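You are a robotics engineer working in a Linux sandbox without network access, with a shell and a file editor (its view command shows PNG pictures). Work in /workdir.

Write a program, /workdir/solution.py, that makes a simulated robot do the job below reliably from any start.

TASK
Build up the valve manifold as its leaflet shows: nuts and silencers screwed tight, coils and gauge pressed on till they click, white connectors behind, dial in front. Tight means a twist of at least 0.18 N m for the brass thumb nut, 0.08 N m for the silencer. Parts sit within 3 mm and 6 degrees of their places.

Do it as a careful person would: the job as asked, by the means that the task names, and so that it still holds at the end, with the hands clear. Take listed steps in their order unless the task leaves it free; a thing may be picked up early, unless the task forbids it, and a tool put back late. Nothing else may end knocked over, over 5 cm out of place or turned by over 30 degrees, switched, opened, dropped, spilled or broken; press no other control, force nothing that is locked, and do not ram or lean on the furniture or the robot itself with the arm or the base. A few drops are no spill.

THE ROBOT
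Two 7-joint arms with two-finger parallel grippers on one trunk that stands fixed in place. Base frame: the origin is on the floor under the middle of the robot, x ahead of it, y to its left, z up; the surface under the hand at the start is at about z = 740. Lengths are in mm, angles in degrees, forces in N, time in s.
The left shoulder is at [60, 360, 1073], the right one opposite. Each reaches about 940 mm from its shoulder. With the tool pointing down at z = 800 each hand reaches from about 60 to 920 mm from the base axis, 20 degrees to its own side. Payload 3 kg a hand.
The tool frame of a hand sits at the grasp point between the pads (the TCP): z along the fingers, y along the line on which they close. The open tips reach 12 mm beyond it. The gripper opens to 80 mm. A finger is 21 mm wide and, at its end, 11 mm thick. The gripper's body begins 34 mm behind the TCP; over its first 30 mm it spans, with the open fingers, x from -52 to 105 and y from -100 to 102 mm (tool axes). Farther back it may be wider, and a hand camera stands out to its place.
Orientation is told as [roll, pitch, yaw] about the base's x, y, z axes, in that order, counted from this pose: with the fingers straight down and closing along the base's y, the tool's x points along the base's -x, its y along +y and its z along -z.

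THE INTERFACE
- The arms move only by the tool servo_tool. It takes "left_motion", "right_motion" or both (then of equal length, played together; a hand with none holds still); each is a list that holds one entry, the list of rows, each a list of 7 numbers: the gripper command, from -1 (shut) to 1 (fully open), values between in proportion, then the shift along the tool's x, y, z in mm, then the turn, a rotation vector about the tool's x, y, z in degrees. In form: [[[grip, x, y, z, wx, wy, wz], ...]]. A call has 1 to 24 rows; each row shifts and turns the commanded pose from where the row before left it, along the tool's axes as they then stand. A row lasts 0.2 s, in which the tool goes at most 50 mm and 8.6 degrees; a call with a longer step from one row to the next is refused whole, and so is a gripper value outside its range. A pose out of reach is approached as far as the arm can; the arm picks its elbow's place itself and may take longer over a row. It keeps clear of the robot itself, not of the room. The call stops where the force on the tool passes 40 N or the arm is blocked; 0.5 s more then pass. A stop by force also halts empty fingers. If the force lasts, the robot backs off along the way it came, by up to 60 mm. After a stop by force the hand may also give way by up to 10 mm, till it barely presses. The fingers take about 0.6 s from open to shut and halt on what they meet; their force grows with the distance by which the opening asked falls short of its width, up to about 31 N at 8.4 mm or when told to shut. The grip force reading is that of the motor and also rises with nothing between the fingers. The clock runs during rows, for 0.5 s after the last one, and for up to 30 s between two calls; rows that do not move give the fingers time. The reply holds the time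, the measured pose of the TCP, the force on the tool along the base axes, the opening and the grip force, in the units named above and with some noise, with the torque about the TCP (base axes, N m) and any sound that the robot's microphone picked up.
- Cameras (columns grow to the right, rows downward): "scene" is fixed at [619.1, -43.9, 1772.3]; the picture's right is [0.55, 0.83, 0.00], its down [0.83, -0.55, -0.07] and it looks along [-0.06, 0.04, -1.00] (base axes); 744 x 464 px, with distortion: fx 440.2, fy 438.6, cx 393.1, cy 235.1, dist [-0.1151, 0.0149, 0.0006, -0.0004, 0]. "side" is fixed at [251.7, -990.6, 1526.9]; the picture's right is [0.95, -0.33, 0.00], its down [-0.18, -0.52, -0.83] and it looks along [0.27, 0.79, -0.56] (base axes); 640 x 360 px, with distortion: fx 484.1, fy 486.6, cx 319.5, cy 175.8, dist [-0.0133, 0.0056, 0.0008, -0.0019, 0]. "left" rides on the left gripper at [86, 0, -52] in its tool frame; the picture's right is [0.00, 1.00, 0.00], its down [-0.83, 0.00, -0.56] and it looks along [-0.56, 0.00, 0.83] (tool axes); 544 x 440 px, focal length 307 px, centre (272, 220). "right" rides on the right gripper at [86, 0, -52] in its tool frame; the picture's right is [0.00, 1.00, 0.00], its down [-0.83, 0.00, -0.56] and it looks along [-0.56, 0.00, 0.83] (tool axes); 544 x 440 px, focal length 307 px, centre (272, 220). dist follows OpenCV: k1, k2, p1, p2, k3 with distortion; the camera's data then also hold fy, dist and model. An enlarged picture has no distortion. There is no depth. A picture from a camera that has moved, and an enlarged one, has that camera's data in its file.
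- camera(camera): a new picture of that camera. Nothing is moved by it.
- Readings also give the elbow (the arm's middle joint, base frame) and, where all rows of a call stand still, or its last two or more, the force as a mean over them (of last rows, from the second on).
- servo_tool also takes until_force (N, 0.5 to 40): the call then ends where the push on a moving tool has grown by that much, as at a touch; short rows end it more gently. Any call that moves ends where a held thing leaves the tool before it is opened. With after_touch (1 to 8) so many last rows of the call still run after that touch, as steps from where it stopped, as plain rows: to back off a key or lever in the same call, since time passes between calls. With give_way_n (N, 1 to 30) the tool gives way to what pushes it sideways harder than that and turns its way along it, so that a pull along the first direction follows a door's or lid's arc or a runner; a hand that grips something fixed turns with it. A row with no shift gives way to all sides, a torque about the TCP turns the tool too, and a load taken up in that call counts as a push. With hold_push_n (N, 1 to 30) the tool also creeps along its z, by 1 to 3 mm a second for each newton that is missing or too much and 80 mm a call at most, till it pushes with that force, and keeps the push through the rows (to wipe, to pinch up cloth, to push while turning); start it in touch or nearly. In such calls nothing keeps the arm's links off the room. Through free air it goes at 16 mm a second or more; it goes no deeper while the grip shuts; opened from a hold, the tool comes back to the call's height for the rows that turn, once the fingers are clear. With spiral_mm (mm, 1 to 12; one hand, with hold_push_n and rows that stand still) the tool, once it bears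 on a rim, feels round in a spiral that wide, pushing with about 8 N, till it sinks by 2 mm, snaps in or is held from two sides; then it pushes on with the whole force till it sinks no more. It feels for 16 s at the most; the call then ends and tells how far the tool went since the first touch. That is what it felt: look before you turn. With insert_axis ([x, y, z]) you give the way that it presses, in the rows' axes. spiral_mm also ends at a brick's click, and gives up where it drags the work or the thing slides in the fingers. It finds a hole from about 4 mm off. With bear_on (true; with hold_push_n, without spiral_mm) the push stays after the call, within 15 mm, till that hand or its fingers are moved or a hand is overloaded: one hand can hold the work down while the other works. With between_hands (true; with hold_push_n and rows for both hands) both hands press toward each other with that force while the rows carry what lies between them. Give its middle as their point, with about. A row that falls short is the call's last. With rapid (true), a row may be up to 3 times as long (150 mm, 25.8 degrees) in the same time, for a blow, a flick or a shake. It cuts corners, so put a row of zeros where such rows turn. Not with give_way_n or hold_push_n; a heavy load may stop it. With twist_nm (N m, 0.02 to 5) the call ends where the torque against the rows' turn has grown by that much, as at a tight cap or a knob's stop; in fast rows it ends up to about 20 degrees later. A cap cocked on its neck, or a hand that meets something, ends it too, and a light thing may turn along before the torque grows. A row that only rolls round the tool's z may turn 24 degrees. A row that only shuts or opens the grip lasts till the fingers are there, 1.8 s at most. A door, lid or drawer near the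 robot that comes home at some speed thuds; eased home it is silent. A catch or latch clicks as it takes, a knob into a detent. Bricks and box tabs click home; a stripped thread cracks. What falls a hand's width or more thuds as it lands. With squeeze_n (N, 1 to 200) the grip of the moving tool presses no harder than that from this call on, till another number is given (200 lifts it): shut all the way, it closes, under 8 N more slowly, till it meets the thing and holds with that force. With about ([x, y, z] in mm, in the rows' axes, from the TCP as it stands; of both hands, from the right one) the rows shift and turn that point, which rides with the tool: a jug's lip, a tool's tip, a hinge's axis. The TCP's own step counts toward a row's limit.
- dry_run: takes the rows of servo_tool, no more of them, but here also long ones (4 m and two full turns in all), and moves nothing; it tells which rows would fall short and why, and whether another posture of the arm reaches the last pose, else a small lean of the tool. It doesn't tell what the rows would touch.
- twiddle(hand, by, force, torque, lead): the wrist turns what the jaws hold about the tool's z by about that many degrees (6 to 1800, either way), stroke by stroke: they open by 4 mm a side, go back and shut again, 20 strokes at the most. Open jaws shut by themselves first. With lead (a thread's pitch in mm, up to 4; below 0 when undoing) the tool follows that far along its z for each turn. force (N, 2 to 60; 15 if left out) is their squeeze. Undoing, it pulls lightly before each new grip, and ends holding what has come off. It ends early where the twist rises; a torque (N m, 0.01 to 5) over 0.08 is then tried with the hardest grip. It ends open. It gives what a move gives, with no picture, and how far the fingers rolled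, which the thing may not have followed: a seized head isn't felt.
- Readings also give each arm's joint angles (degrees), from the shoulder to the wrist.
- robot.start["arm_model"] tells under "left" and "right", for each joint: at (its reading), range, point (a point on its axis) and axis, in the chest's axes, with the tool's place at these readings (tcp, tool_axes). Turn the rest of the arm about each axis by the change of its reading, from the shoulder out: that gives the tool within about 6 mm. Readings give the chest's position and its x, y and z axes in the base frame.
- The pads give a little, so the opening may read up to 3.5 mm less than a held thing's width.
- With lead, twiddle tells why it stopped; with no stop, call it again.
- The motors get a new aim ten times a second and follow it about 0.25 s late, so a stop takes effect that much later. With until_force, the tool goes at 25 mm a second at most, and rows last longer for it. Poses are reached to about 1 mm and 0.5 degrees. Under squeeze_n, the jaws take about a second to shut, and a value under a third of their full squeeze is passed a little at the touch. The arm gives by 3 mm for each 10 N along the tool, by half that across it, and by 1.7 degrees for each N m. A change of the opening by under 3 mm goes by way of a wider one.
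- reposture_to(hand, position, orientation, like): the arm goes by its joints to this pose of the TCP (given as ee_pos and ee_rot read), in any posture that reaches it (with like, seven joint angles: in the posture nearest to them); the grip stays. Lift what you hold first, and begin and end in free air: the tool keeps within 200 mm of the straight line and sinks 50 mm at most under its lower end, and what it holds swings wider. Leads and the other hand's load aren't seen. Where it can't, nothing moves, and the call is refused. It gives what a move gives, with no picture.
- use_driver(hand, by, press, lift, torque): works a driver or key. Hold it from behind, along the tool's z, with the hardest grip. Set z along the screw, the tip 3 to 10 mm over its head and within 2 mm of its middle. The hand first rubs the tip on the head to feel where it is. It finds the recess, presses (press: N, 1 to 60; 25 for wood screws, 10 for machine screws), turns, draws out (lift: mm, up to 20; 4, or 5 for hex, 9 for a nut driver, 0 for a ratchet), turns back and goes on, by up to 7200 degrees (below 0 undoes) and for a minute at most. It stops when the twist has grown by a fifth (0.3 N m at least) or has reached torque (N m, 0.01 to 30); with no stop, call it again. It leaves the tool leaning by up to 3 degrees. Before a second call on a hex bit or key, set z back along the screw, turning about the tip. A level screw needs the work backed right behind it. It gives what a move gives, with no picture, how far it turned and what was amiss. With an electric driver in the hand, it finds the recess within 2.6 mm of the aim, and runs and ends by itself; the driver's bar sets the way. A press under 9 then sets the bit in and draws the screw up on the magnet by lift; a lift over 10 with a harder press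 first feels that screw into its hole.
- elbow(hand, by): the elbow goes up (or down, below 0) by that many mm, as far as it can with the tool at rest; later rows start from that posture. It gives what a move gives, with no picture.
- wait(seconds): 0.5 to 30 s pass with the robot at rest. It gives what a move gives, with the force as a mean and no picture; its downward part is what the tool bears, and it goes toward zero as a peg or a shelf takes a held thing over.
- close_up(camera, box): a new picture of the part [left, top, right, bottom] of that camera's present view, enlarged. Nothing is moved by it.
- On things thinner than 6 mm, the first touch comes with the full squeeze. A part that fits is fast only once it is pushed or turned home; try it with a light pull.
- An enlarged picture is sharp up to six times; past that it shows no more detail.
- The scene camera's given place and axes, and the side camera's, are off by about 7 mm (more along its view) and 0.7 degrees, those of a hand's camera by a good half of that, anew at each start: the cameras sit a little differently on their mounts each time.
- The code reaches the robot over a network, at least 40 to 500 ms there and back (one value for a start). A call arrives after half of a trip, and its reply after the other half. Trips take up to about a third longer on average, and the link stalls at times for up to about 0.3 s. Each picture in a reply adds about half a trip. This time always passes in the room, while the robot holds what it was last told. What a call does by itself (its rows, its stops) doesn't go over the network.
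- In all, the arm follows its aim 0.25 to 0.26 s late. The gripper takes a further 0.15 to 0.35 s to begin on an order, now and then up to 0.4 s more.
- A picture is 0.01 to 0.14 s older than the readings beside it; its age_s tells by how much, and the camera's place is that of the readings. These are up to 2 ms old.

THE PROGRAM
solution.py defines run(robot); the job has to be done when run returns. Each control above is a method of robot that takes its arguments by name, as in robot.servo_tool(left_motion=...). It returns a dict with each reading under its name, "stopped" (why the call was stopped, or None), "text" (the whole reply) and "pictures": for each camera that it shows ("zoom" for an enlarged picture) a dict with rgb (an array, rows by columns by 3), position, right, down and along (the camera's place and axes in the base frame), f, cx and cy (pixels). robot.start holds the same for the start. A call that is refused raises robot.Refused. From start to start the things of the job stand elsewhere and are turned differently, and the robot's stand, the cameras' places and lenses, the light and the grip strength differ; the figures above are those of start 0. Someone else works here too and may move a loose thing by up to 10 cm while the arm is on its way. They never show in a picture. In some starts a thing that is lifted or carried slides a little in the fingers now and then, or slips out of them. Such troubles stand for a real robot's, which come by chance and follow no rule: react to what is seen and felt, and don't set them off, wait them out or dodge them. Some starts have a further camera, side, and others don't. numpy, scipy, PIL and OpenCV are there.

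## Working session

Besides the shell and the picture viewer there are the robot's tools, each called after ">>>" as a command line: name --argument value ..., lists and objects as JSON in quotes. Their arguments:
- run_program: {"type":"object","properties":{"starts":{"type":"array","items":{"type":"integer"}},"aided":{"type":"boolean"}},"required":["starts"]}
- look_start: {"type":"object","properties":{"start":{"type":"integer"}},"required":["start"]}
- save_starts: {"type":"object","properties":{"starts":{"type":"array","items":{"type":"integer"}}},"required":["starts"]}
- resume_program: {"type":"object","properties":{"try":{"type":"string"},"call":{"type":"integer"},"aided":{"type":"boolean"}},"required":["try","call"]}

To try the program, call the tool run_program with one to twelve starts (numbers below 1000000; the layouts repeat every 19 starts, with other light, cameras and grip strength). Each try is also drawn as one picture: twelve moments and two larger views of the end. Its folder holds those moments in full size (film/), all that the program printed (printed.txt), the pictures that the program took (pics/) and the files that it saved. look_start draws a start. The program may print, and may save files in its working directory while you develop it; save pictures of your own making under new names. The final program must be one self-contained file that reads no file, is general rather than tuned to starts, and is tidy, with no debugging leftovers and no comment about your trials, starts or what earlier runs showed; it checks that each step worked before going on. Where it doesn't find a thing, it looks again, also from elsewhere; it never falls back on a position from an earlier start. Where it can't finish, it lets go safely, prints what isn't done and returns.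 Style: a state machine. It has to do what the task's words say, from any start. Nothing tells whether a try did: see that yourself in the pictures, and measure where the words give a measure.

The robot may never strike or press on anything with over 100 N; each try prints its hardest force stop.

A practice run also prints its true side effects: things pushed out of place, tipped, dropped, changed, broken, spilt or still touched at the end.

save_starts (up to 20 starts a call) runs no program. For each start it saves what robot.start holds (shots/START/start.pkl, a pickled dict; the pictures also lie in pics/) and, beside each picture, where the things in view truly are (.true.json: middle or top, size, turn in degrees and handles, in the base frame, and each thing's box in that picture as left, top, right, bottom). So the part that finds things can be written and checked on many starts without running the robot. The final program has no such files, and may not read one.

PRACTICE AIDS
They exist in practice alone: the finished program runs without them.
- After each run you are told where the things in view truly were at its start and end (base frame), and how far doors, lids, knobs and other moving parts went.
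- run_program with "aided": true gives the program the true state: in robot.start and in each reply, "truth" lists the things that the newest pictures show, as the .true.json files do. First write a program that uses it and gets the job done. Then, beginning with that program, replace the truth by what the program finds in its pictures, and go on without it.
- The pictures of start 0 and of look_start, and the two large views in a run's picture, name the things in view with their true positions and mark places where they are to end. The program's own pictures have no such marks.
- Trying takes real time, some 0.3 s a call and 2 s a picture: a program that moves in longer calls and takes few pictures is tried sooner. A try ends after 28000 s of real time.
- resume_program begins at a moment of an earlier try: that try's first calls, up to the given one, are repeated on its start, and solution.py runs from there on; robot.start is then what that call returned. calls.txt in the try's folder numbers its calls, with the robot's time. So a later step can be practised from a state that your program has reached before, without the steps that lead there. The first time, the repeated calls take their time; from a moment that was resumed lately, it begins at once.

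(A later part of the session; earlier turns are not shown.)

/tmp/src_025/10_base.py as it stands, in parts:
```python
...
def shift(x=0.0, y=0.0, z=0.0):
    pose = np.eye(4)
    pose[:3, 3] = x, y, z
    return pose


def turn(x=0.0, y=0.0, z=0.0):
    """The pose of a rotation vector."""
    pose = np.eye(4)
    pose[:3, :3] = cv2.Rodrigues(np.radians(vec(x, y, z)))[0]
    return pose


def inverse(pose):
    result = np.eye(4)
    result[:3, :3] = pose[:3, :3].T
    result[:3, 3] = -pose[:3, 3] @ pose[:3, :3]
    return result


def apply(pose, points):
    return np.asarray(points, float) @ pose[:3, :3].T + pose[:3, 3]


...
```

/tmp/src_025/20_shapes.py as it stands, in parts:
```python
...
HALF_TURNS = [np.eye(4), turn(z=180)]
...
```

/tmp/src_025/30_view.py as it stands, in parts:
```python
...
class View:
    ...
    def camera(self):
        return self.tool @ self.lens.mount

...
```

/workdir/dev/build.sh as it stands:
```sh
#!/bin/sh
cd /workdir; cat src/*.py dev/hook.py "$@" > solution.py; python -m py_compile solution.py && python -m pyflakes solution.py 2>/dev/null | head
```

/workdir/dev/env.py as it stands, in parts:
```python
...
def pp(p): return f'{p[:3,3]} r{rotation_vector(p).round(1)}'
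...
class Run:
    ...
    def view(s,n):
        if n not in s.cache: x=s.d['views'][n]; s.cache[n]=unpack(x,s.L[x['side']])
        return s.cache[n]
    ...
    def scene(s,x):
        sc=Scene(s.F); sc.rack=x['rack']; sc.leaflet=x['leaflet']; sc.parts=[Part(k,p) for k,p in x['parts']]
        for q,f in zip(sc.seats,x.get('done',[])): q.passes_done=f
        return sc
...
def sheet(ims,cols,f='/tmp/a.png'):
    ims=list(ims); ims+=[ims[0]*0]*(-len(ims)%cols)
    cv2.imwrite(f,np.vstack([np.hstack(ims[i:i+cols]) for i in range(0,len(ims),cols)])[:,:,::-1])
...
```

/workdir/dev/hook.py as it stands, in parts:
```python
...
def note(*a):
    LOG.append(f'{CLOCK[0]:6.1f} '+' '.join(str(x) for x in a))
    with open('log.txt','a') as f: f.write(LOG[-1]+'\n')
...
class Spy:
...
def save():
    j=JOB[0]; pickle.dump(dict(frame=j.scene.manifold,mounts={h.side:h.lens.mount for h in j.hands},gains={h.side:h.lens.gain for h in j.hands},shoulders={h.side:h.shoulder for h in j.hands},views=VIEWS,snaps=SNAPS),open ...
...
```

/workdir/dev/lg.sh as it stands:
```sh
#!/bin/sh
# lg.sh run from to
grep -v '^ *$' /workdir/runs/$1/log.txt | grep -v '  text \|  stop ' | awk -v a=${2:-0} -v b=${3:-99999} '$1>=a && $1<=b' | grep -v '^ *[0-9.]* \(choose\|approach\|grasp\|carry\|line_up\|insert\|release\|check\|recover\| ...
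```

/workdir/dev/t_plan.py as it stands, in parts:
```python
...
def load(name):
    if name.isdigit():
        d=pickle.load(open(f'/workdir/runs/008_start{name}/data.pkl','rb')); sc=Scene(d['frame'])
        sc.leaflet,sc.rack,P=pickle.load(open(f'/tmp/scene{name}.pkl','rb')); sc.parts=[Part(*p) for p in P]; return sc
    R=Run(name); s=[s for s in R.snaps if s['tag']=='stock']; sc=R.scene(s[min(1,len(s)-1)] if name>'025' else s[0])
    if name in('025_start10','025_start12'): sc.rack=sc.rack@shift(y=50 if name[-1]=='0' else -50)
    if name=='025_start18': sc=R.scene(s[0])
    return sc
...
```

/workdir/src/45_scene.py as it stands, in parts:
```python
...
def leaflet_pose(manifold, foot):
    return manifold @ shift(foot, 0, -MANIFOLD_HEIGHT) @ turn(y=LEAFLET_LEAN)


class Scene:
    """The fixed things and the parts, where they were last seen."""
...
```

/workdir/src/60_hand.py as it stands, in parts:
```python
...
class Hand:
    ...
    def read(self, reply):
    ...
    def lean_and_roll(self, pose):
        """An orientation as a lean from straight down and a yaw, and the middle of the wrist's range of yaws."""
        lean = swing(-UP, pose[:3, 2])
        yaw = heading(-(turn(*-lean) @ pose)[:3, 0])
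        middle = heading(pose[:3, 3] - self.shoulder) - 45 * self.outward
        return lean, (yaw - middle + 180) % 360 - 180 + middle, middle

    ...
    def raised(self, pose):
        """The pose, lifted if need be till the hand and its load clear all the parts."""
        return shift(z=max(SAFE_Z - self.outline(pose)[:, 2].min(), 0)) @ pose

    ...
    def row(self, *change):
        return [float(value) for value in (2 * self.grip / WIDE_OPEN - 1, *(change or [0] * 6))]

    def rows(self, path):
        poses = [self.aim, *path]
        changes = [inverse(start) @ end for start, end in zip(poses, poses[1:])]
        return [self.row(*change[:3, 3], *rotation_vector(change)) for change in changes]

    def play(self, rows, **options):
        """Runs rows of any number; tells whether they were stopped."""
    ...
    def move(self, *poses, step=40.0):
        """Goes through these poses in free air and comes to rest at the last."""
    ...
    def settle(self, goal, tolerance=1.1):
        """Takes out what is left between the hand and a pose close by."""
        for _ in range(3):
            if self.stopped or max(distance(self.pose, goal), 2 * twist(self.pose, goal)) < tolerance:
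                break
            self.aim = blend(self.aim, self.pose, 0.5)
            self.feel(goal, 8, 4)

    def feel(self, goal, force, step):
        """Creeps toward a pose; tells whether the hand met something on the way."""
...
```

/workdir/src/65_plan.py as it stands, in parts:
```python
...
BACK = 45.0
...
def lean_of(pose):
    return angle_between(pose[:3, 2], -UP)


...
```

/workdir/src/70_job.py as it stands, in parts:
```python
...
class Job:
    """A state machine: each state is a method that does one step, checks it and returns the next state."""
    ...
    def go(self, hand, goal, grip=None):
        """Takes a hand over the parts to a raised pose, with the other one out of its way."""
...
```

View /tmp/a.png

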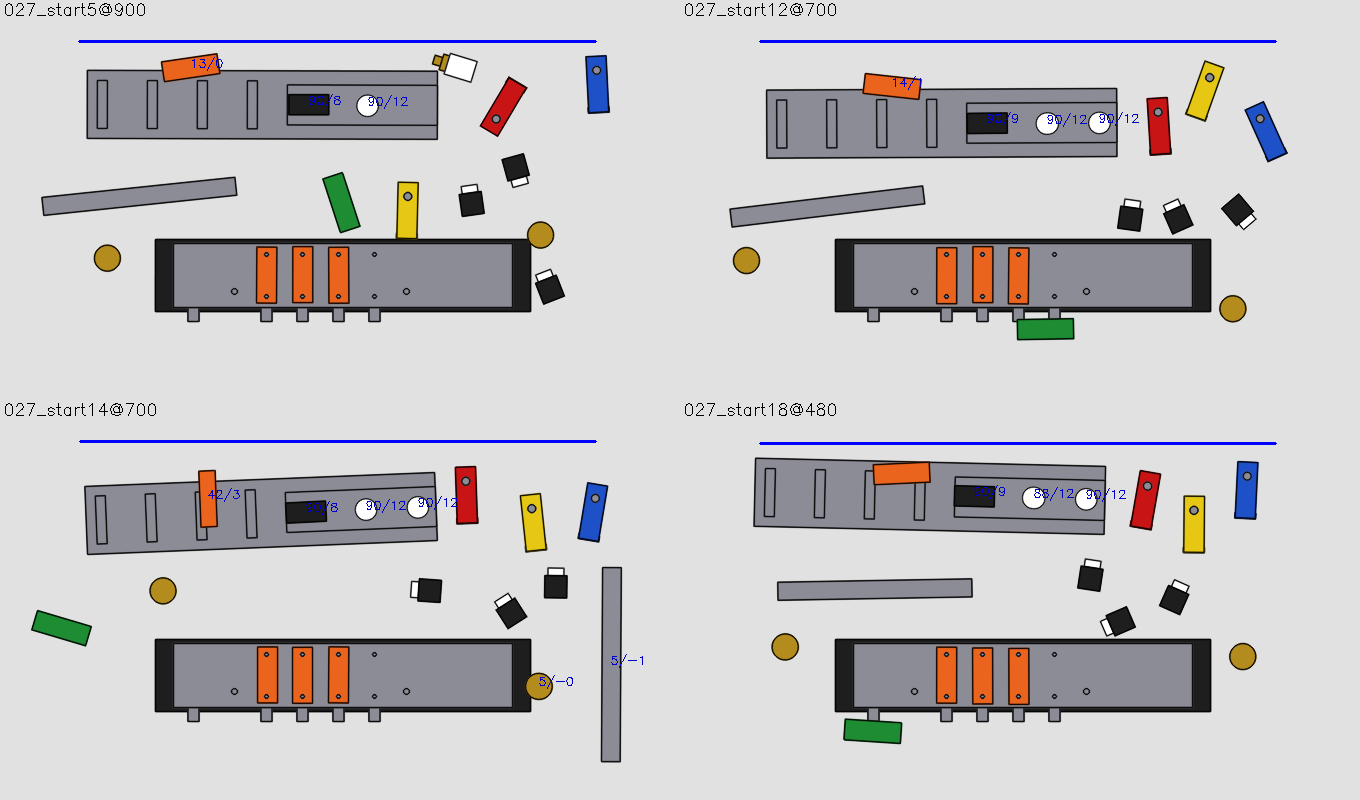

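```bash
cd /workdir; ls runs/027_start5/film runs/027_start5 | head -40; for s in 12 18 14; do echo == $s; W=200 dev/lg.sh 027_start$s 440 1240 | grep -v 'joints\|also\|found\|stock\|search\|survey' | head -42; done
```

```text
runs/027_start5:
calls.txt
data.pkl
film
film.png
log.txt
pics
printed.txt
solution.py

runs/027_start5/film:
00_0s.png
01_32s.png
02_70s.png
03_88s.png
04_164s.png
05_209s.png
06_261s.png
07_328s.png
08_461s.png
09_573s.png
10_728s.png
11_922s.png
== 12
 458.0 SLIDE gasket right [-70.79 35.01 -15.36] r[ 45.6 -170. 17.9] way [-11.65 43.47 0. ] cpu 60.2
 494.3 SUBJ gasket [-67.67 47.83 -32.2 ] r[ -0. 0. 127.8] d [-0.05 0.18 0.11] 180.0 a 0.7 v [42, 43]
 494.3 SLIDE gasket right [-70.85 35.19 -15.25] r[ 45.6 -170. 17.9] way [-11.65 43.47 0. ] cpu 6.4
 494.3 slide
 510.8 feel 4 True miss [-0.69 0.76 5.84] F [-1.5 -1.4 1.8] w 0.0
 513.4 feel 10 True miss [ 12.15 -49.05 1.61] F [ 0.6 -0.1 0.3] w 0.0
 532.1 2 gasket left cost 6.3 w 20 30 G [20.76 0. 12.41] r[-170.4 -0. 57.9] lean 11 37 out cpu 12.8
 569.6 SUBJ gasket GONE [174.1 108.06 -19.57] r[ 8.2 25.7 -37.5] d [0. 0. 0.] 0.0 a 0.09 v [47, 48]
 569.6 TROUBLE approach the gasket is not where it was expected
 583.8 2 gasket right cost 7.1 w 20 30 G [17.84 0. 15.1 ] r[ -0. -157.5 -0. ] lean 23 22 out cpu 12.4
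 615.8 SUBJ gasket [-68.96 53.76 -32.15] r[ -0. -0. -52.1] d [-0.32 0.02 0.17] 0.1 a 0.73 v [52, 53]
 615.8 2 gasket right cost 7.0 w 20 30 G [17.84 0. 15.1 ] r[ -0. -157.5 -0. ] lean 23 22 out cpu 5.5
 630.8 feel 3 True miss [ 0.15 -0.78 0.69] F [-0.2 -0.4 0.8] w 30.4
 634.4 grip 0 {'squeeze_n': 5} -> 19.6 5.3 [-1.3 -0.1 -0.3]
 636.0 grip 0 {'squeeze_n': 200} -> 18.4 39.1 [-0.4 1. 0.2]
 653.2 held d [-0.41 0.37 -1.45] r [ 0. -0.9 -0.4] a 0.6 v 54
 658.8 feel 4 True miss [ 1. -0.22 4.96] F [ 0.1 0.3 -0.7] w 18.4
 658.8 at [ 0.99 -0.24 3.48] r[-0.2 0.1 -0.1] 
 672.1 SUBJ gasket [ -0.38 -18.16 0.12] r[ 0. -0. 179.3] d [-0.38 -0.16 0.12] 179.3 a 0.7 v [55, 56]
 672.1 SLIDE gasket left [187.96 95.79 -7.37] r[ -0.1 160.4 -25.1] way [20. 34.64 0. ] cpu 37.8
 713.0 SUBJ gasket [188.83 108.25 -28.21] r[10.1 11.5 83.1] d [ 0.11 -0.14 0.39] 0.2 a 0.68 v [57, 58]
 713.0 SLIDE gasket left [188.08 95.66 -6.94] r[ -0.1 160.4 -25.1] way [20. 34.64 0. ] cpu 2.7
 713.0 slide
 726.7 feel 4 True miss [0.21 0.27 3.44] F [-0.1 -0.8 1.7] w 0.0
 748.4 SLIDE gasket left [221.1 153.93 -11.79] r[ -0.1 155. 0. ] way [ -7.5 -12.99 0. ] cpu 57.1
 791.8 SUBJ gasket [215.91 154.13 -29.02] r[ 9.1 10. 83.4] d [-0.31 0.2 0.04] 0.2 a 0.69 v [62, 63]
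 791.8 SLIDE gasket left [220.79 154.13 -11.75] r[ -0.1 155. 0. ] way [ -7.5 -12.99 0. ] cpu 2.2
 791.8 slide
 801.2 feel 4 True miss [-11.2 -0.47 24.1 ] F [-0.1 0. 0.2] w 0.0
 801.2 TROUBLE slide the fingers met something on their way down
 819.8 SLIDE gasket left [219.59 141.55 -11.56] r[ -0.1 155. 0. ] way [-12.99 7.5 0. ] cpu 58.6
 863.2 SUBJ gasket [215.99 154.14 -28.92] r[-10.3 9.4 -95.9] d [-0.03 0.22 0.19] 179.8 a 0.72 v [67, 68]
 863.2 SLIDE gasket left [219.53 141.77 -11.38] r[ -0.1 155. 0. ] way [-12.99 7.5 0. ] cpu 2.2
 863.2 slide
 872.8 feel 4 True miss [-9.83 0.29 24.74] F [-0.2 -0.1 0.8] w 0.0
 872.8 TROUBLE slide the fingers met something on their way down
 890.8 SLIDE gasket left [216.19 173.29 -10.77] r[ -0.1 155. 0. ] way [-12.99 7.5 0. ] cpu 58.6
 933.7 SUBJ gasket [216.06 153.98 -28.98] r[-10.4 9.4 -95.9] d [ 0.14 -0.04 -0.03] 179.7 a 0.73 v [72, 73]
 933.7 SLIDE gasket left [216.47 173.27 -10.72] r[ -0.1 155. 0. ] way [-12.99 7.5 0. ] cpu 2.6
 933.7 slide
 946.4 feel 4 True miss [-1.46 -1.41 6.32] F [-0.2 0.5 1.5] w 0.0
1007.9 SLIDE gasket left [208.65 160.78 -9.68] r[ -0.1 155. 0. ] way [ 7.5 12.99 0. ] cpu 45.0
== 18
 444.8 SUBJ gasket [202.03 98.76 -20.09] r[-0.1 0.1 92.7] d [ 0.64 0.21 -0.65] 179.9 a 0.66 v [44, 45]
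 444.8 SLIDE gasket left [207.31 104.02 -0.58] r[ -0. 160.4 -25.1] way [-45. 0. 0.] cpu 2.7
 444.8 slide
 459.1 feel 4 True miss [-1.11 -0.64 5.21] F [ 0. -0.5 2.1] w 0.1
 484.7 3 gasket left cost 1.4 w 56 66 G [-0. -1.42 11.77] r[-123.4 123.4 8.1] lean 7 8 out cpu 1.7
 514.6 SUBJ gasket [143.27 100.62 -19.42] r[ -0.3 -0.6 109.5] d [-0.18 0.22 0.33] 0.9 a 0.7 v [49, 50]
 514.6 3 gasket left cost 1.4 w 56 66 G [ 0. 1.42 11.77] r[123.4 123.4 -8.1] lean 8 7 out cpu 2.1
 523.6 feel 4 True miss [-3.39 -0.69 23.76] F [-0.2 0.1 0.8] w 66.1
 523.6 TROUBLE grasp the fingers met something on their way down
 540.8 3 gasket left cost 2.1 w 56 66 G [-0. 8.58 11.77] r[-123.4 123.4 8.1] lean 6 8 out cpu 2.3
 565.0 SUBJ gasket [143.18 100.27 -19.28] r[ 0.2 0.1 109.5] d [-0.1 0.09 0.26] 1.1 a 0.69 v [54, 55]
 565.0 3 gasket left cost 2.5 w 56 66 G [ 0. 11.42 11.77] r[123.4 123.4 -8.1] lean 7 7 out cpu 3.3
 574.3 feel 4 True miss [-2.92 -0.58 22.36] F [-0.3 0.1 0. ] w 65.9
 574.3 TROUBLE grasp the fingers met something on their way down
 593.0 3 gasket left cost 2.1 w 56 66 G [-0. 8.58 11.77] r[-123.4 123.4 8.1] lean 6 8 out cpu 2.1
 619.3 SUBJ gasket [144.28 97.94 -19.28] r[ -0.3 -0.4 109.5] d [-0.17 0.24 0.43] 1.7 a 0.68 v [59, 60]
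 619.3 3 gasket left cost 2.2 w 56 66 G [-0. 8.58 11.77] r[-123.4 123.4 8.1] lean 8 8 out cpu 3.1
 628.9 feel 4 True miss [-1.58 -1.27 12.54] F [0.7 0.4 0.6] w 66.1
 628.9 TROUBLE grasp the fingers met something on their way down
 646.2 3 gasket left cost 3.1 w 20 30 G [13.42 0. 11.77] r[-179.6 -0. 11.8] lean 8 7 out cpu 3.9
 671.1 SUBJ gasket [144.44 97.67 -19.7 ] r[ -0.3 -0.3 109.4] d [ 0.05 -0.08 0.04] 1.5 a 0.68 v [64, 65]
 671.1 3 gasket left cost 2.7 w 20 30 G [13.42 0. 11.77] r[-179.6 -0. 11.8] lean 8 7 out cpu 3.9
 684.9 feel 3 False miss [-0.05 -0.95 0.47] F [0.2 1.1 0.2] w 29.8
 687.1 grip 0 {'squeeze_n': 5} -> 19.2 6.6 [0.2 0.3 0. ]
 688.3 grip 0 {'squeeze_n': 200} -> 18.8 29.4 [ 0.2 -0.3 -0.5]
 704.3 held d [-0.02 0.06 1.44] r [ 0. -0.2 -0.1] a 0.41 v 66
 709.4 feel 4 True miss [0.09 0.58 4.26] F [-0.6 0. 1. ] w 18.8
 709.4 at [0.12 0.66 2.73] r[ 0.1 -0.1 -0.3] 
 723.3 SUBJ gasket [ 0.3 -53.76 0.07] r[0. 0. 0.2] d [0.3 0.24 0.07] 0.2 a 0.76 v [67, 68]
 723.3 4 blue valve right cost 0.7 w 20 30 G [-0. 0. 24.] r[ 0. 180. 0.] lean 0 0 out cpu 2.6
 741.8 SUBJ blue valve [ 185.79 -246.25 -32.67] r[ 0. 0. -2.6] d [ 0.45 -0.17 -0.06] 0.2 a 0.54 v [69, 70]
 741.8 4 blue valve right cost 0.7 w 20 30 G [-0. 0. 24.] r[ 0. 180. 0.] lean 0 0 out cpu 1.6
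 753.2 feel 3 False miss [0.69 0.73 0.3 ] F [-1.2 0.6 0.2] w 30.1
 755.9 grip 0 {'squeeze_n': 5} -> 19.9 6.1 [ 0.4 -0.6 -0.4]
 757.1 grip 0 {'squeeze_n': 200} -> 19.4 29.3 [-0.3 0.6 1. ]
 772.7 held d [0.05 0.12 0.98] r [-0. 0.5 -0. ] a 0.47 v 71
 778.1 feel 4 True miss [ 0.83 -0.04 2.4 ] F [ 0.1 -0.8 0.8] w 19.4
 778.1 at [ 0.92 -0.05 0.89] r[-0. -0.2 -0. ] 
 792.0 SUBJ blue valve [ 1.12 53.51 2.08] r[-0.7 0. -0.1] d [ 1.12 -0.23 0.08] 0.7 a 0.55 v [72, 73]
 792.0 5 yellow valve right cost 1.9 w 20 30 G [-2.21 0. 28.77] r[ 0. 172.5 0. ] lean 8 8 out cpu 5.3
 808.5 SUBJ yellow valve [ 151.21 -193.33 -32.92] r[-0.8 -0.2 -1. ] d [-0.04 0.5 0.63] 0.5 a 0.5 v [74, 75]
 808.5 5 yellow valve right cost 1.9 w 20 30 G [-2.21 0. 28.77] r[ 0. 172.5 0. ] lean 8 8 out cpu 4.2
== 14
 450.2 feel 3 True miss [0.42 0.4 0.96] F [-0.5 0. 0.2] w 65.8
 452.7 grip 0 {'squeeze_n': 5} -> 55.9 6.5 [-0.4 -0.1 -0.6]
 454.1 grip 0 {'squeeze_n': 200} -> 55.2 34.9 [-0.6 0.7 -0.9]
 468.9 held d [ 0.3 -0.01 1.06] r [-0.1 0.4 0.3] a 0.61 v 39
 475.3 feel 4 False miss [ 0.79 -0.09 2.61] F [-2. 0.3 2.5] w 55.2
 475.3 at [-0.76 0.1 1.11] r[ 0. -0.1 -0.2] 
 490.9 SUBJ gasket [ 0.56 -18.22 -0.05] r[ -0. 0. 179.5] d [ 0.56 -0.22 -0.05] 0.5 a 0.76 v [40, 41]
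 490.9 SLIDE gasket left [195.69 101.13 -2.25] r[ 0.1 160.4 -25.2] way [-45. 0. 0.] cpu 31.1
 529.5 SUBJ gasket [189.35 108.12 -21.19] r[16.4 -4.8 31.4] d [-0.49 -0.75 0.52] 1.4 a 0.66 v [42, 43]
 529.5 SLIDE gasket left [195.21 100.37 -1.73] r[ 0.1 160.4 -25.2] way [-45. 0. 0.] cpu 1.8
 529.5 slide
 543.3 feel 4 True miss [-0.11 0.49 4.55] F [-0.5 -0.3 0.9] w 0.0
1148.8 finish
1158.0 END real 2354
```

```bash
cd /workdir; grep -B6 'TROUBLE grasp the fingers met' runs/027_start18/log.txt | cut -c1-200 | head -24; grep -B4 'TROUBLE slide the fingers met' runs/027_start12/log.txt | cut -c1-200 | head -5; grep -n '52[0-4]\.' runs/027_start18/calls.txt | cut -c1-400 | head; tail -3 runs/027_start18/calls.txt | cut -c1-300
```

```text
 230.4 approach
 244.8     SUBJ gasket  [132.36 269.96 -31.22] r[ 0.1  0.2 37.9] d [-0.53  0.63  1.36] 179.9 a 0.71 v [29, 30]
 244.8    1 gasket left cost 1.8 w 56 66 G [-0.   2.5 12. ] r[-127.3  127.3    0. ] lean 0 0  out  cpu 2.0
 244.8 grasp
 255.3       stop left stopped in row 8 (left hand): the force on the tool changed by as much [0.3 0.3 0.5]
 255.3     feel 4 True miss [0.9  0.   9.46] F [0.3 0.3 0.5] w 66.1
 255.3 TROUBLE grasp the fingers met something on their way down
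--
 484.7 approach
 514.6     SUBJ gasket  [143.27 100.62 -19.42] r[ -0.3  -0.6 109.5] d [-0.18  0.22  0.33] 0.9 a 0.7 v [49, 50]
 514.6    3 gasket left cost 1.4 w 56 66 G [ 0.    1.42 11.77] r[123.4 123.4  -8.1] lean 8 7  out  cpu 2.1
 514.6 grasp
 523.6       stop left stopped in row 5 (left hand): the force on the tool changed by as much [-0.2  0.1  0.8]
 523.6     feel 4 True miss [-3.39 -0.69 23.76] F [-0.2  0.1  0.8] w 66.1
 523.6 TROUBLE grasp the fingers met something on their way down
--
 540.8 approach
 565.0     SUBJ gasket  [143.18 100.27 -19.28] r[  0.2   0.1 109.5] d [-0.1   0.09  0.26] 1.1 a 0.69 v [54, 55]
 565.0    3 gasket left cost 2.5 w 56 66 G [ 0.   11.42 11.77] r[123.4 123.4  -8.1] lean 7 7  out  cpu 3.3
 565.0 grasp
 574.3       stop left stopped in row 5 (left hand): the force on the tool changed by as much [-0.3  0.1  0. ]
 574.3     feel 4 True miss [-2.92 -0.58 22.36] F [-0.3  0.1  0. ] w 65.9
 574.3 TROUBLE grasp the fingers met something on their way down
--
 791.8    SLIDE gasket left [220.79 154.13 -11.75] r[ -0.1 155.    0. ] way [ -7.5  -12.99   0.  ] cpu 2.2
 791.8 slide
 801.2       stop left stopped in row 4 (left hand): the force on the tool changed by as much [-0.1  0.   0.2]
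 801.2     feel 4 True miss [-11.2   -0.47  24.1 ] F [-0.1  0.   0.2] w 0.0
 801.2 TROUBLE slide the fingers met something on their way down
196:196 521.0 s servo_tool
197:197 522.0 s servo_tool
198:198 523.6 s servo_tool
581:581 1521.1 s servo_tool
582:582 1524.8 s servo_tool
1028:1028 2520.2 s servo_tool
1029:1029 2520.4 s camera
1376 3175.8 s servo_tool
1377 3181.2 s servo_tool
1378 3183.1 s servo_tool
```

```bash
cd /workdir; cat dev/v.py; python - <<'E'
exec(open('/workdir/dev/env.py').read())
R=Run('027_start18'); R5=Run('027_start5'); R12=Run('027_start12')
ims=[cv2.resize(np.ascontiguousarray(r.view(n).rgb[::-1,::-1]),(544,440)) for r,n in((R,49),(R,50),(R,51),(R,52),(R5,73),(R5,74))]
sheet(ims,3)
E
```

```text
exec(open('/workdir/dev/env.py').read())
# usage: v.py run span x y z(rel) views...
R=Run(sys.argv[1]); span=float(sys.argv[2]); P=apply(R.F,[float(a) for a in sys.argv[3:6]])
ns=[int(a) for a in sys.argv[6:]]
size=int(os.environ.get('S',400))
ims=[]
for n in ns:
    v=R.view(n); items=[]
    if os.environ.get('D'):
        items=R.scene(R.snap(n)).things()[1:]
    ims.append(shot(v,items,P,span,size,str(n)))
sheet(ims,min(len(ims),int(os.environ.get('C',3))))
```

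View /tmp/a.png

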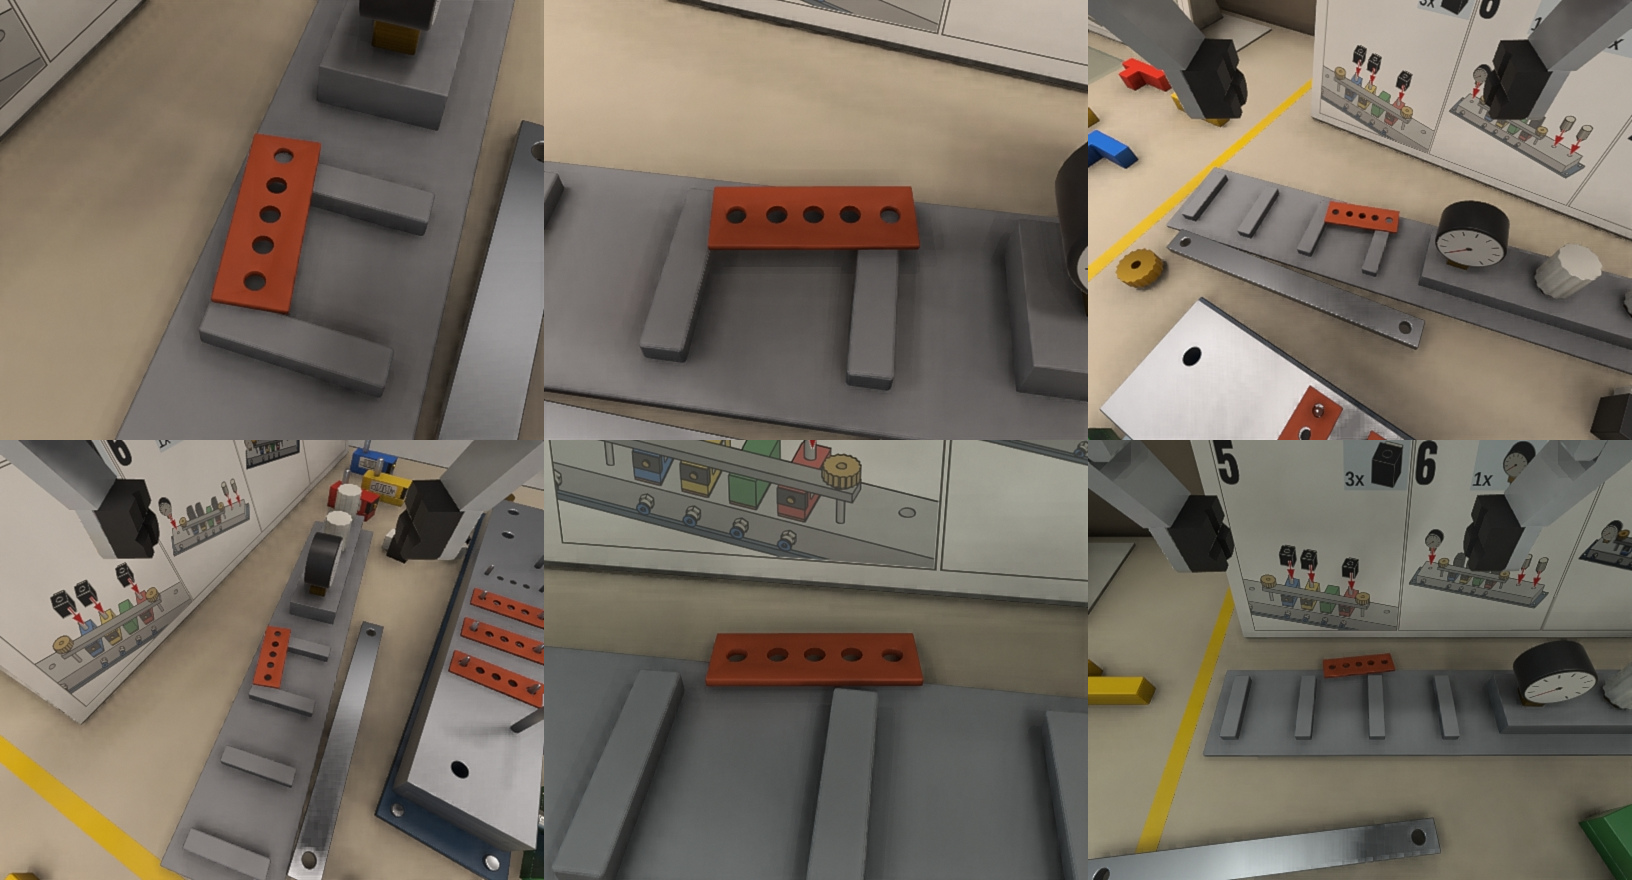

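```bash
cd /workdir; cat > /tmp/c2.py <<'E'
exec(open('/workdir/dev/env.py').read())
R=Run('027_start5'); F=R.F
P=F@shift(207.61,129.8,-28.4)@turn(11,9.5,98.1); G=shift(0,-.09,14.14)@turn(-110.4,110.4,29.6)
for t in HALF_TURNS:
    p=P@t@G; h=R.hands[1]; wrist=apply(inverse(p@shift(z=-210)),h.shoulder)
    print(lean_of(p),pp(p),h.lean_and_roll(p),math.hypot(math.hypot(wrist[0],wrist[1])-88,wrist[2]))
print(pp(F),R.d['shoulders'])
E
python /tmp/c2.py; cat dev/x2.py | head -30; grep -h -B1 'TROUBLE.*met something' runs/025*/log.txt | grep feel | cut -c1-100
```

```text
42.71983803878491 [820.96  31.96 757.21] r[165.9  13.3 -65. ] (array([-4.8 , 42.45,  0.  ]), -170.7971159857077, -68.30099755369825) 892.2612559170864
17.42861671131627 [820.79  31.94 757.25] r[-11.6 162.4   4.5] (array([  4.36, -16.88,   0.  ]), 8.18466566077116, -68.30746881213723) 706.9064027330504
[610.41 -98.31 771.85] r[0.  0.  0.1] {'right': array([  60. , -360.3, 1073. ]), 'left': array([  60. ,  359.7, 1073. ])}
def run(robot):
    try: probe(robot)
    except Exception: note('CRASH',traceback.format_exc())
    finally: save()
def err(h,g): return f'{(h.pose[:3,3]-g[:3,3]).round(1)}{rotation_vector(h.pose@inverse(g)).round(1)}'
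def probe(robot):
    j=Job(Spy(robot)); JOB[0]=j; R,L=j.hands; h=R
    G=placed(tool_down(20,30),(600,-100,1000)); j.go(h,G)
    try:
        h.play([h.row()]*5,hold_push_n=3,insert_axis=[float(v) for v in -h.pose[2,:3]]); note('axis',err(h,G))
    except robot.Refused as e: note(e)
    h.aim=h.pose.copy(); h.move(G); note(err(h,G))
    T=[]
    for i in range(12): h.play([h.row()]*2); T.append(h.torque)
    note('2rows',T,np.std(T)); T=[]
    for i in range(12): h.play([h.row()]*8); T.append(h.torque)
    note('8rows',T,np.std(T)); T=[]
    for i in range(12): h.read(robot.wait(seconds=1.5)); T.append(h.torque)
    note('wait',T,np.std(T))
    # dithered settling
    for h in j.hands:
      for x,y,yaw,pitch in ((610,0,0,0),(594,60*h.outward,-90*h.outward,7),(780,200*h.outward,20,-15)):
        G=placed(tool_down(yaw,pitch),(x,y,880)); j.go(h,shift(20,10,60)@G); o=[]
        for rep in range(2):
            h.move(shift(z=30)@G); g=shift(z=10)@G; h.feel(g,4,4); o.append('feel '+err(h,g))
            for k in range(2):
                h.aim=h.pose.copy()
                path=[shift(*(a*vec(1,1,0)))@g for a in (1.8,1.8,-1.4,-1.4,1.0,1.0,-.7,-.7,.4,.4,0,0)]
                h.play(h.rows(path)); o.append('d '+err(h,g))
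            for z in (8,4): g=shift(z=z)@G; h.feel(g,4,1.5); o.append(f'{z} '+err(h,g))
 336.1     feel 4 True miss [-0.2  -0.65  1.21] F [-0.5  0.6  0.3] w 30.0
 773.8     feel 4 True miss [-0.11  0.21  7.73] F [-0.8 -1.2 -0.2] w 65.5
 235.0     feel 4 True miss [ 1.09 -1.29 10.02] F [0.9 0.5 0.2] w 66.0
```

```bash
cd /workdir; cat > dev/x3.py <<'E'


def run(robot):
    try: probe(robot)
    except Exception: note('CRASH',traceback.format_exc())
    finally: save()
def probe(robot):
    j=Job(Spy(robot)); JOB[0]=j; R,h=j.hands
    F=shift(610.41,-98.31,771.85); j.scene=Scene(F); j.scene.leaflet=leaflet_pose(F,234)
    for name,p in (('A',shift(820.79,31.94,757.25)@turn(-11.6,162.4,4.5)),('B',F@shift(220.8,154.1,-11.75)@turn(y=155)),('C',F@shift(143,160,-7)@turn(z=19.5)@turn(y=172))):
        back,near=p@shift(z=-BACK),p@shift(z=-7)
        j.go(h,h.raised(back),66 if name!='B' else 0); h.move(back,step=15); h.settle(back)
        r=h.feel(near,4,5); note(name,'feel',r,(inverse(p)@h.pose)[:3,3],h.joints)
        if r:
            for cam in ('scene','side'):
                try: robot.camera(camera=cam)
                except Exception as e: note(e)
        h.move(back,step=15)
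        for k in range(12):
            h.play(h.rows([h.aim@shift(z=3)])+[h.row()]*3); note(name,k,(inverse(p)@h.pose)[:3,3],h.force,np.round(h.joints))
            if np.linalg.norm(h.force)>12: break
        h.move(back,step=15)
E
dev/build.sh dev/x3.py
```

```text
(no output)
```

>>> run_program --starts '[5]' --aided true

```text
start 5: the program ran to its end; ended at 95 s after 56 calls; force stops 0; side effects: none; picture: runs/028_start5/film.png
truly, at the start (base frame, mm): valve gasket middle [702.0, 48.0, 749.0], turned 83.0 degrees; valve gasket middle [630.0, 180.0, 741.0], turned -10.0 degrees; valve gasket middle [818.0, 33.0, 744.0], turned -171.0 degrees; valve gasket middle [719.0, 91.0, 745.0], turned -29.0 degrees; blue valve middle [802.0, -375.0, 761.0], turned -87.0 degrees; yellow valve middle [675.0, -185.0, 761.0], turned -91.0 degrees; red valve middle [779.0, -281.0, 761.0], turned 60.0 degrees; blanking block middle [683.0, -118.0, 752.0], turned 109.0 degrees; clamp bar middle [689.0, 84.0, 744.0], turned 96.0 degrees; solenoid coil middle [686.0, -249.0, 752.0], turned -82.0 degrees; solenoid coil middle [714.0, -294.0, 752.0], turned 106.0 degrees; solenoid coil middle [600.0, -326.0, 752.0], turned -69.0 degrees; brass thumb nut middle [627.0, 116.0, 747.0], turned 28.0 degrees; silencer middle [780.0, -145.0, 773.0], turned 0.0 degrees; brass thumb nut middle [651.0, -318.0, 748.0], turned 79.0 degrees; silencer middle [820.0, -232.0, 751.0], turned 163.0 degrees
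truly, at the end (base frame, mm): valve gasket middle [702.0, 48.0, 749.0], turned 83.0 degrees; valve gasket middle [630.0, 180.0, 741.0], turned -10.0 degrees; valve gasket middle [818.0, 33.0, 744.0], turned -171.0 degrees; valve gasket middle [719.0, 91.0, 745.0], turned -29.0 degrees; blue valve middle [802.0, -375.0, 761.0], turned -87.0 degrees; yellow valve middle [675.0, -185.0, 761.0], turned -91.0 degrees; red valve middle [779.0, -281.0, 761.0], turned 60.0 degrees; blanking block middle [683.0, -118.0, 752.0], turned 109.0 degrees; clamp bar middle [689.0, 84.0, 744.0], turned 96.0 degrees; solenoid coil middle [686.0, -249.0, 752.0], turned -82.0 degrees; solenoid coil middle [714.0, -294.0, 752.0], turned 106.0 degrees; solenoid coil middle [600.0, -326.0, 752.0], turned -69.0 degrees; brass thumb nut middle [627.0, 116.0, 747.0], turned 28.0 degrees; silencer middle [780.0, -145.0, 773.0], turned 0.0 degrees; brass thumb nut middle [651.0, -318.0, 748.0], turned 79.0 degrees; silencer middle [820.0, -232.0, 751.0], turned 163.0 degrees
```

```bash
cd /workdir; cut -c1-170 runs/028_start5/log.txt
```

```text
  11.4       stop left stopped in row 4 (left hand): the force on the tool changed by as much [ 0.1  0.5 -0.2]
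  11.4     feel 4 True miss [-7.56 -2.42 24.47] F [ 0.1  0.5 -0.2] w 66.1
  11.4 A feel True [  0.19  -0.47 -32.72] [25.5, 67.7, -0.4, 56.7, -15.9, 42.8, 44.0]
  15.1 A 0 [  0.73   0.15 -42.72] [ 0.2  0.5 -0.7] [ 26.  66.  -0.  59. -16.  42.  44.]
  16.5 A 1 [  0.98   0.76 -39.53] [-0.4 -0.2  0. ] [ 26.  66.  -1.  59. -16.  42.  44.]
  17.9 A 2 [  0.65  -0.02 -36.52] [-0.8 -0.2  1. ] [ 26.  67.  -1.  58. -16.  43.  44.]
  19.3 A 3 [  0.56   0.54 -33.43] [-0.6  0.5  1. ] [ 26.  67.  -1.  57. -16.  43.  44.]
  20.7 A 4 [  0.22   0.06 -31.66] [ 0.4 -0.3  2.4] [ 25.  68.  -0.  56. -16.  43.  44.]
  22.1 A 5 [ -0.78  -0.18 -30.21] [0.4 0.3 5.4] [ 25.  68.   0.  56. -15.  43.  43.]
  23.6 A 6 [ -2.12  -0.66 -28.97] [ 0.7 -0.7  6.1] [ 25.  69.   0.  55. -15.  43.  43.]
  25.0 A 7 [ -3.39  -0.34 -27.41] [-0.1  0.5  8. ] [ 24.  69.   1.  54. -15.  43.  43.]
  26.4 A 8 [ -4.53  -0.9  -25.92] [ 0.3  0.6 13.3] [ 24.  70.   1.  54. -14.  43.  42.]
  40.1 B feel False [ 0.97  0.71 -7.18] [22.9, 67.6, -1.4, 64.0, -18.6, 26.4, 38.0]
  43.8 B 0 [ -0.58   0.01 -42.21] [ 0.6  0.2 -0.7] [ 24.  60.  -2.  72. -19.  25.  39.]
  45.2 B 1 [  0.06  -0.59 -39.42] [ 0.1 -1.4 -0.7] [ 24.  61.  -2.  72. -19.  25.  39.]
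  46.6 B 2 [ -0.29  -0.39 -36.38] [-0.5  0.3  0. ] [ 24.  62.  -2.  71. -19.  26.  39.]
  48.0 B 3 [  0.39   0.21 -33.5 ] [ 0.5  0.8 -0.1] [ 24.  62.  -2.  71. -19.  25.  39.]
  49.5 B 4 [  0.52   0.51 -30.14] [-0.1 -0.5  0.1] [ 23.  63.  -2.  70. -19.  25.  38.]
  50.9 B 5 [  0.58   0.61 -27.41] [-0.6  0.5 -0.2] [ 23.  63.  -2.  69. -19.  26.  38.]
  52.3 B 6 [  0.58   0.91 -24.1 ] [ 0.4 -1.  -0.4] [ 23.  64.  -2.  68. -19.  26.  38.]
  53.7 B 7 [  0.73   0.41 -21.64] [ 0.1  0.1 -0.3] [ 23.  64.  -2.  68. -19.  26.  38.]
  55.1 B 8 [  0.73   0.31 -18.1 ] [ 0.1 -0.5  0.9] [ 23.  65.  -1.  67. -19.  26.  38.]
  56.5 B 9 [  0.42   0.71 -14.98] [ 0.5 -0.3 -0.4] [ 23.  66.  -1.  66. -18.  26.  38.]
  58.0 B 10 [  0.55   1.21 -11.62] [ 0.2  0.3 -0.4] [ 23.  66.  -1.  65. -18.  26.  37.]
  59.4 B 11 [ 0.72  0.61 -9.6 ] [-0.3  0.2 -0.1] [ 23.  67.  -1.  65. -18.  26.  37.]
  73.5 C feel False [-0.19  0.72 -7.19] [24.1, 57.4, 0.0, 76.1, -8.5, 41.1, 49.9]
  77.2 C 0 [ -0.05   0.09 -40.64] [-0.1 -0.2 -0.6] [24. 53.  0. 79. -8. 43. 50.]
  78.6 C 1 [  0.25  -0.14 -38.26] [-0.5 -0.4  1. ] [24. 53.  0. 79. -8. 43. 50.]
  80.0 C 2 [ -0.06   0.45 -35.18] [ 0.2  0.  -1.4] [24. 54.  0. 78. -8. 42. 50.]
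  81.4 C 3 [ -0.11  -0.35 -32.25] [0.2 0.5 0. ] [24. 54.  0. 78. -8. 42. 50.]
  82.8 C 4 [  0.11  -0.54 -28.85] [ 0.1 -0.5 -0.5] [24. 55.  0. 78. -8. 42. 50.]
  84.2 C 5 [  0.6   -0.51 -26.09] [-0.4 -0.4 -0.3] [24. 55. -0. 78. -8. 42. 50.]
  85.7 C 6 [  0.4    0.02 -23.13] [ 0.6 -0.8 -0.4] [24. 55. -0. 78. -8. 42. 50.]
  87.1 C 7 [  0.58   0.14 -20.02] [0.3 0.2 0.2] [24. 56. -0. 77. -8. 42. 50.]
  88.5 C 8 [  1.29  -0.21 -16.59] [0.  0.  0.6] [24. 56. -0. 77. -8. 41. 50.]
  89.9 C 9 [  0.63   0.6  -13.87] [ 1.1  0.2 -0.2] [ 23.  56.   1.  77. -10.  41.  51.]
  91.3 C 10 [  1.08   0.28 -10.7 ] [0.  0.2 0.1] [ 23.  57.   1.  77. -10.  41.  51.]
  92.7 C 11 [ 0.06  0.41 -7.73] [-0.2  0.  -0.6] [ 23.  57.   1.  76. -10.  41.  51.]
```

```bash
cd /workdir; ls runs/028_start5/pics; python - <<'E'
import cv2,glob,json,numpy as np
ims=[]
for f in sorted(glob.glob('/workdir/runs/028_start5/pics/*.png')):
    if 'scene' in f or 'side' in f:
        j=json.load(open(f[:-4]+'.json')); print(f,list(j)[:12])
        P=np.array([790,-50,800.])-np.array(j['position']); z=P@j['along']; u=j['cx']+j['f']*(P@j['right'])/z; v=j['cy']+j['f']*(P@j['down'])/z
        im=cv2.imread(f); k=5; ims.append(cv2.warpAffine(im,np.array([[k,0,350-u*k],[0,k,300-v*k]]),(700,600),flags=cv2.INTER_CUBIC))
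cv2.imwrite('/tmp/a.png',np.hstack(ims[-2:]))
E
```

```text
000_left.json
000_left.png
000_right.json
000_right.png
000_scene.json
000_scene.png
000_side.json
000_side.png
008_scene.json
008_scene.png
009_side.json
009_side.png
/workdir/runs/028_start5/pics/000_scene.png ['position', 'right', 'down', 'along', 'f', 'cx', 'cy', 'fy', 'dist', 'model', 'age_s']
/workdir/runs/028_start5/pics/000_side.png ['position', 'right', 'down', 'along', 'f', 'cx', 'cy', 'fy', 'dist', 'model', 'age_s']
/workdir/runs/028_start5/pics/008_scene.png ['position', 'right', 'down', 'along', 'f', 'cx', 'cy', 'fy', 'dist', 'model', 'age_s']
/workdir/runs/028_start5/pics/009_side.png ['position', 'right', 'down', 'along', 'f', 'cx', 'cy', 'fy', 'dist', 'model', 'age_s']
```

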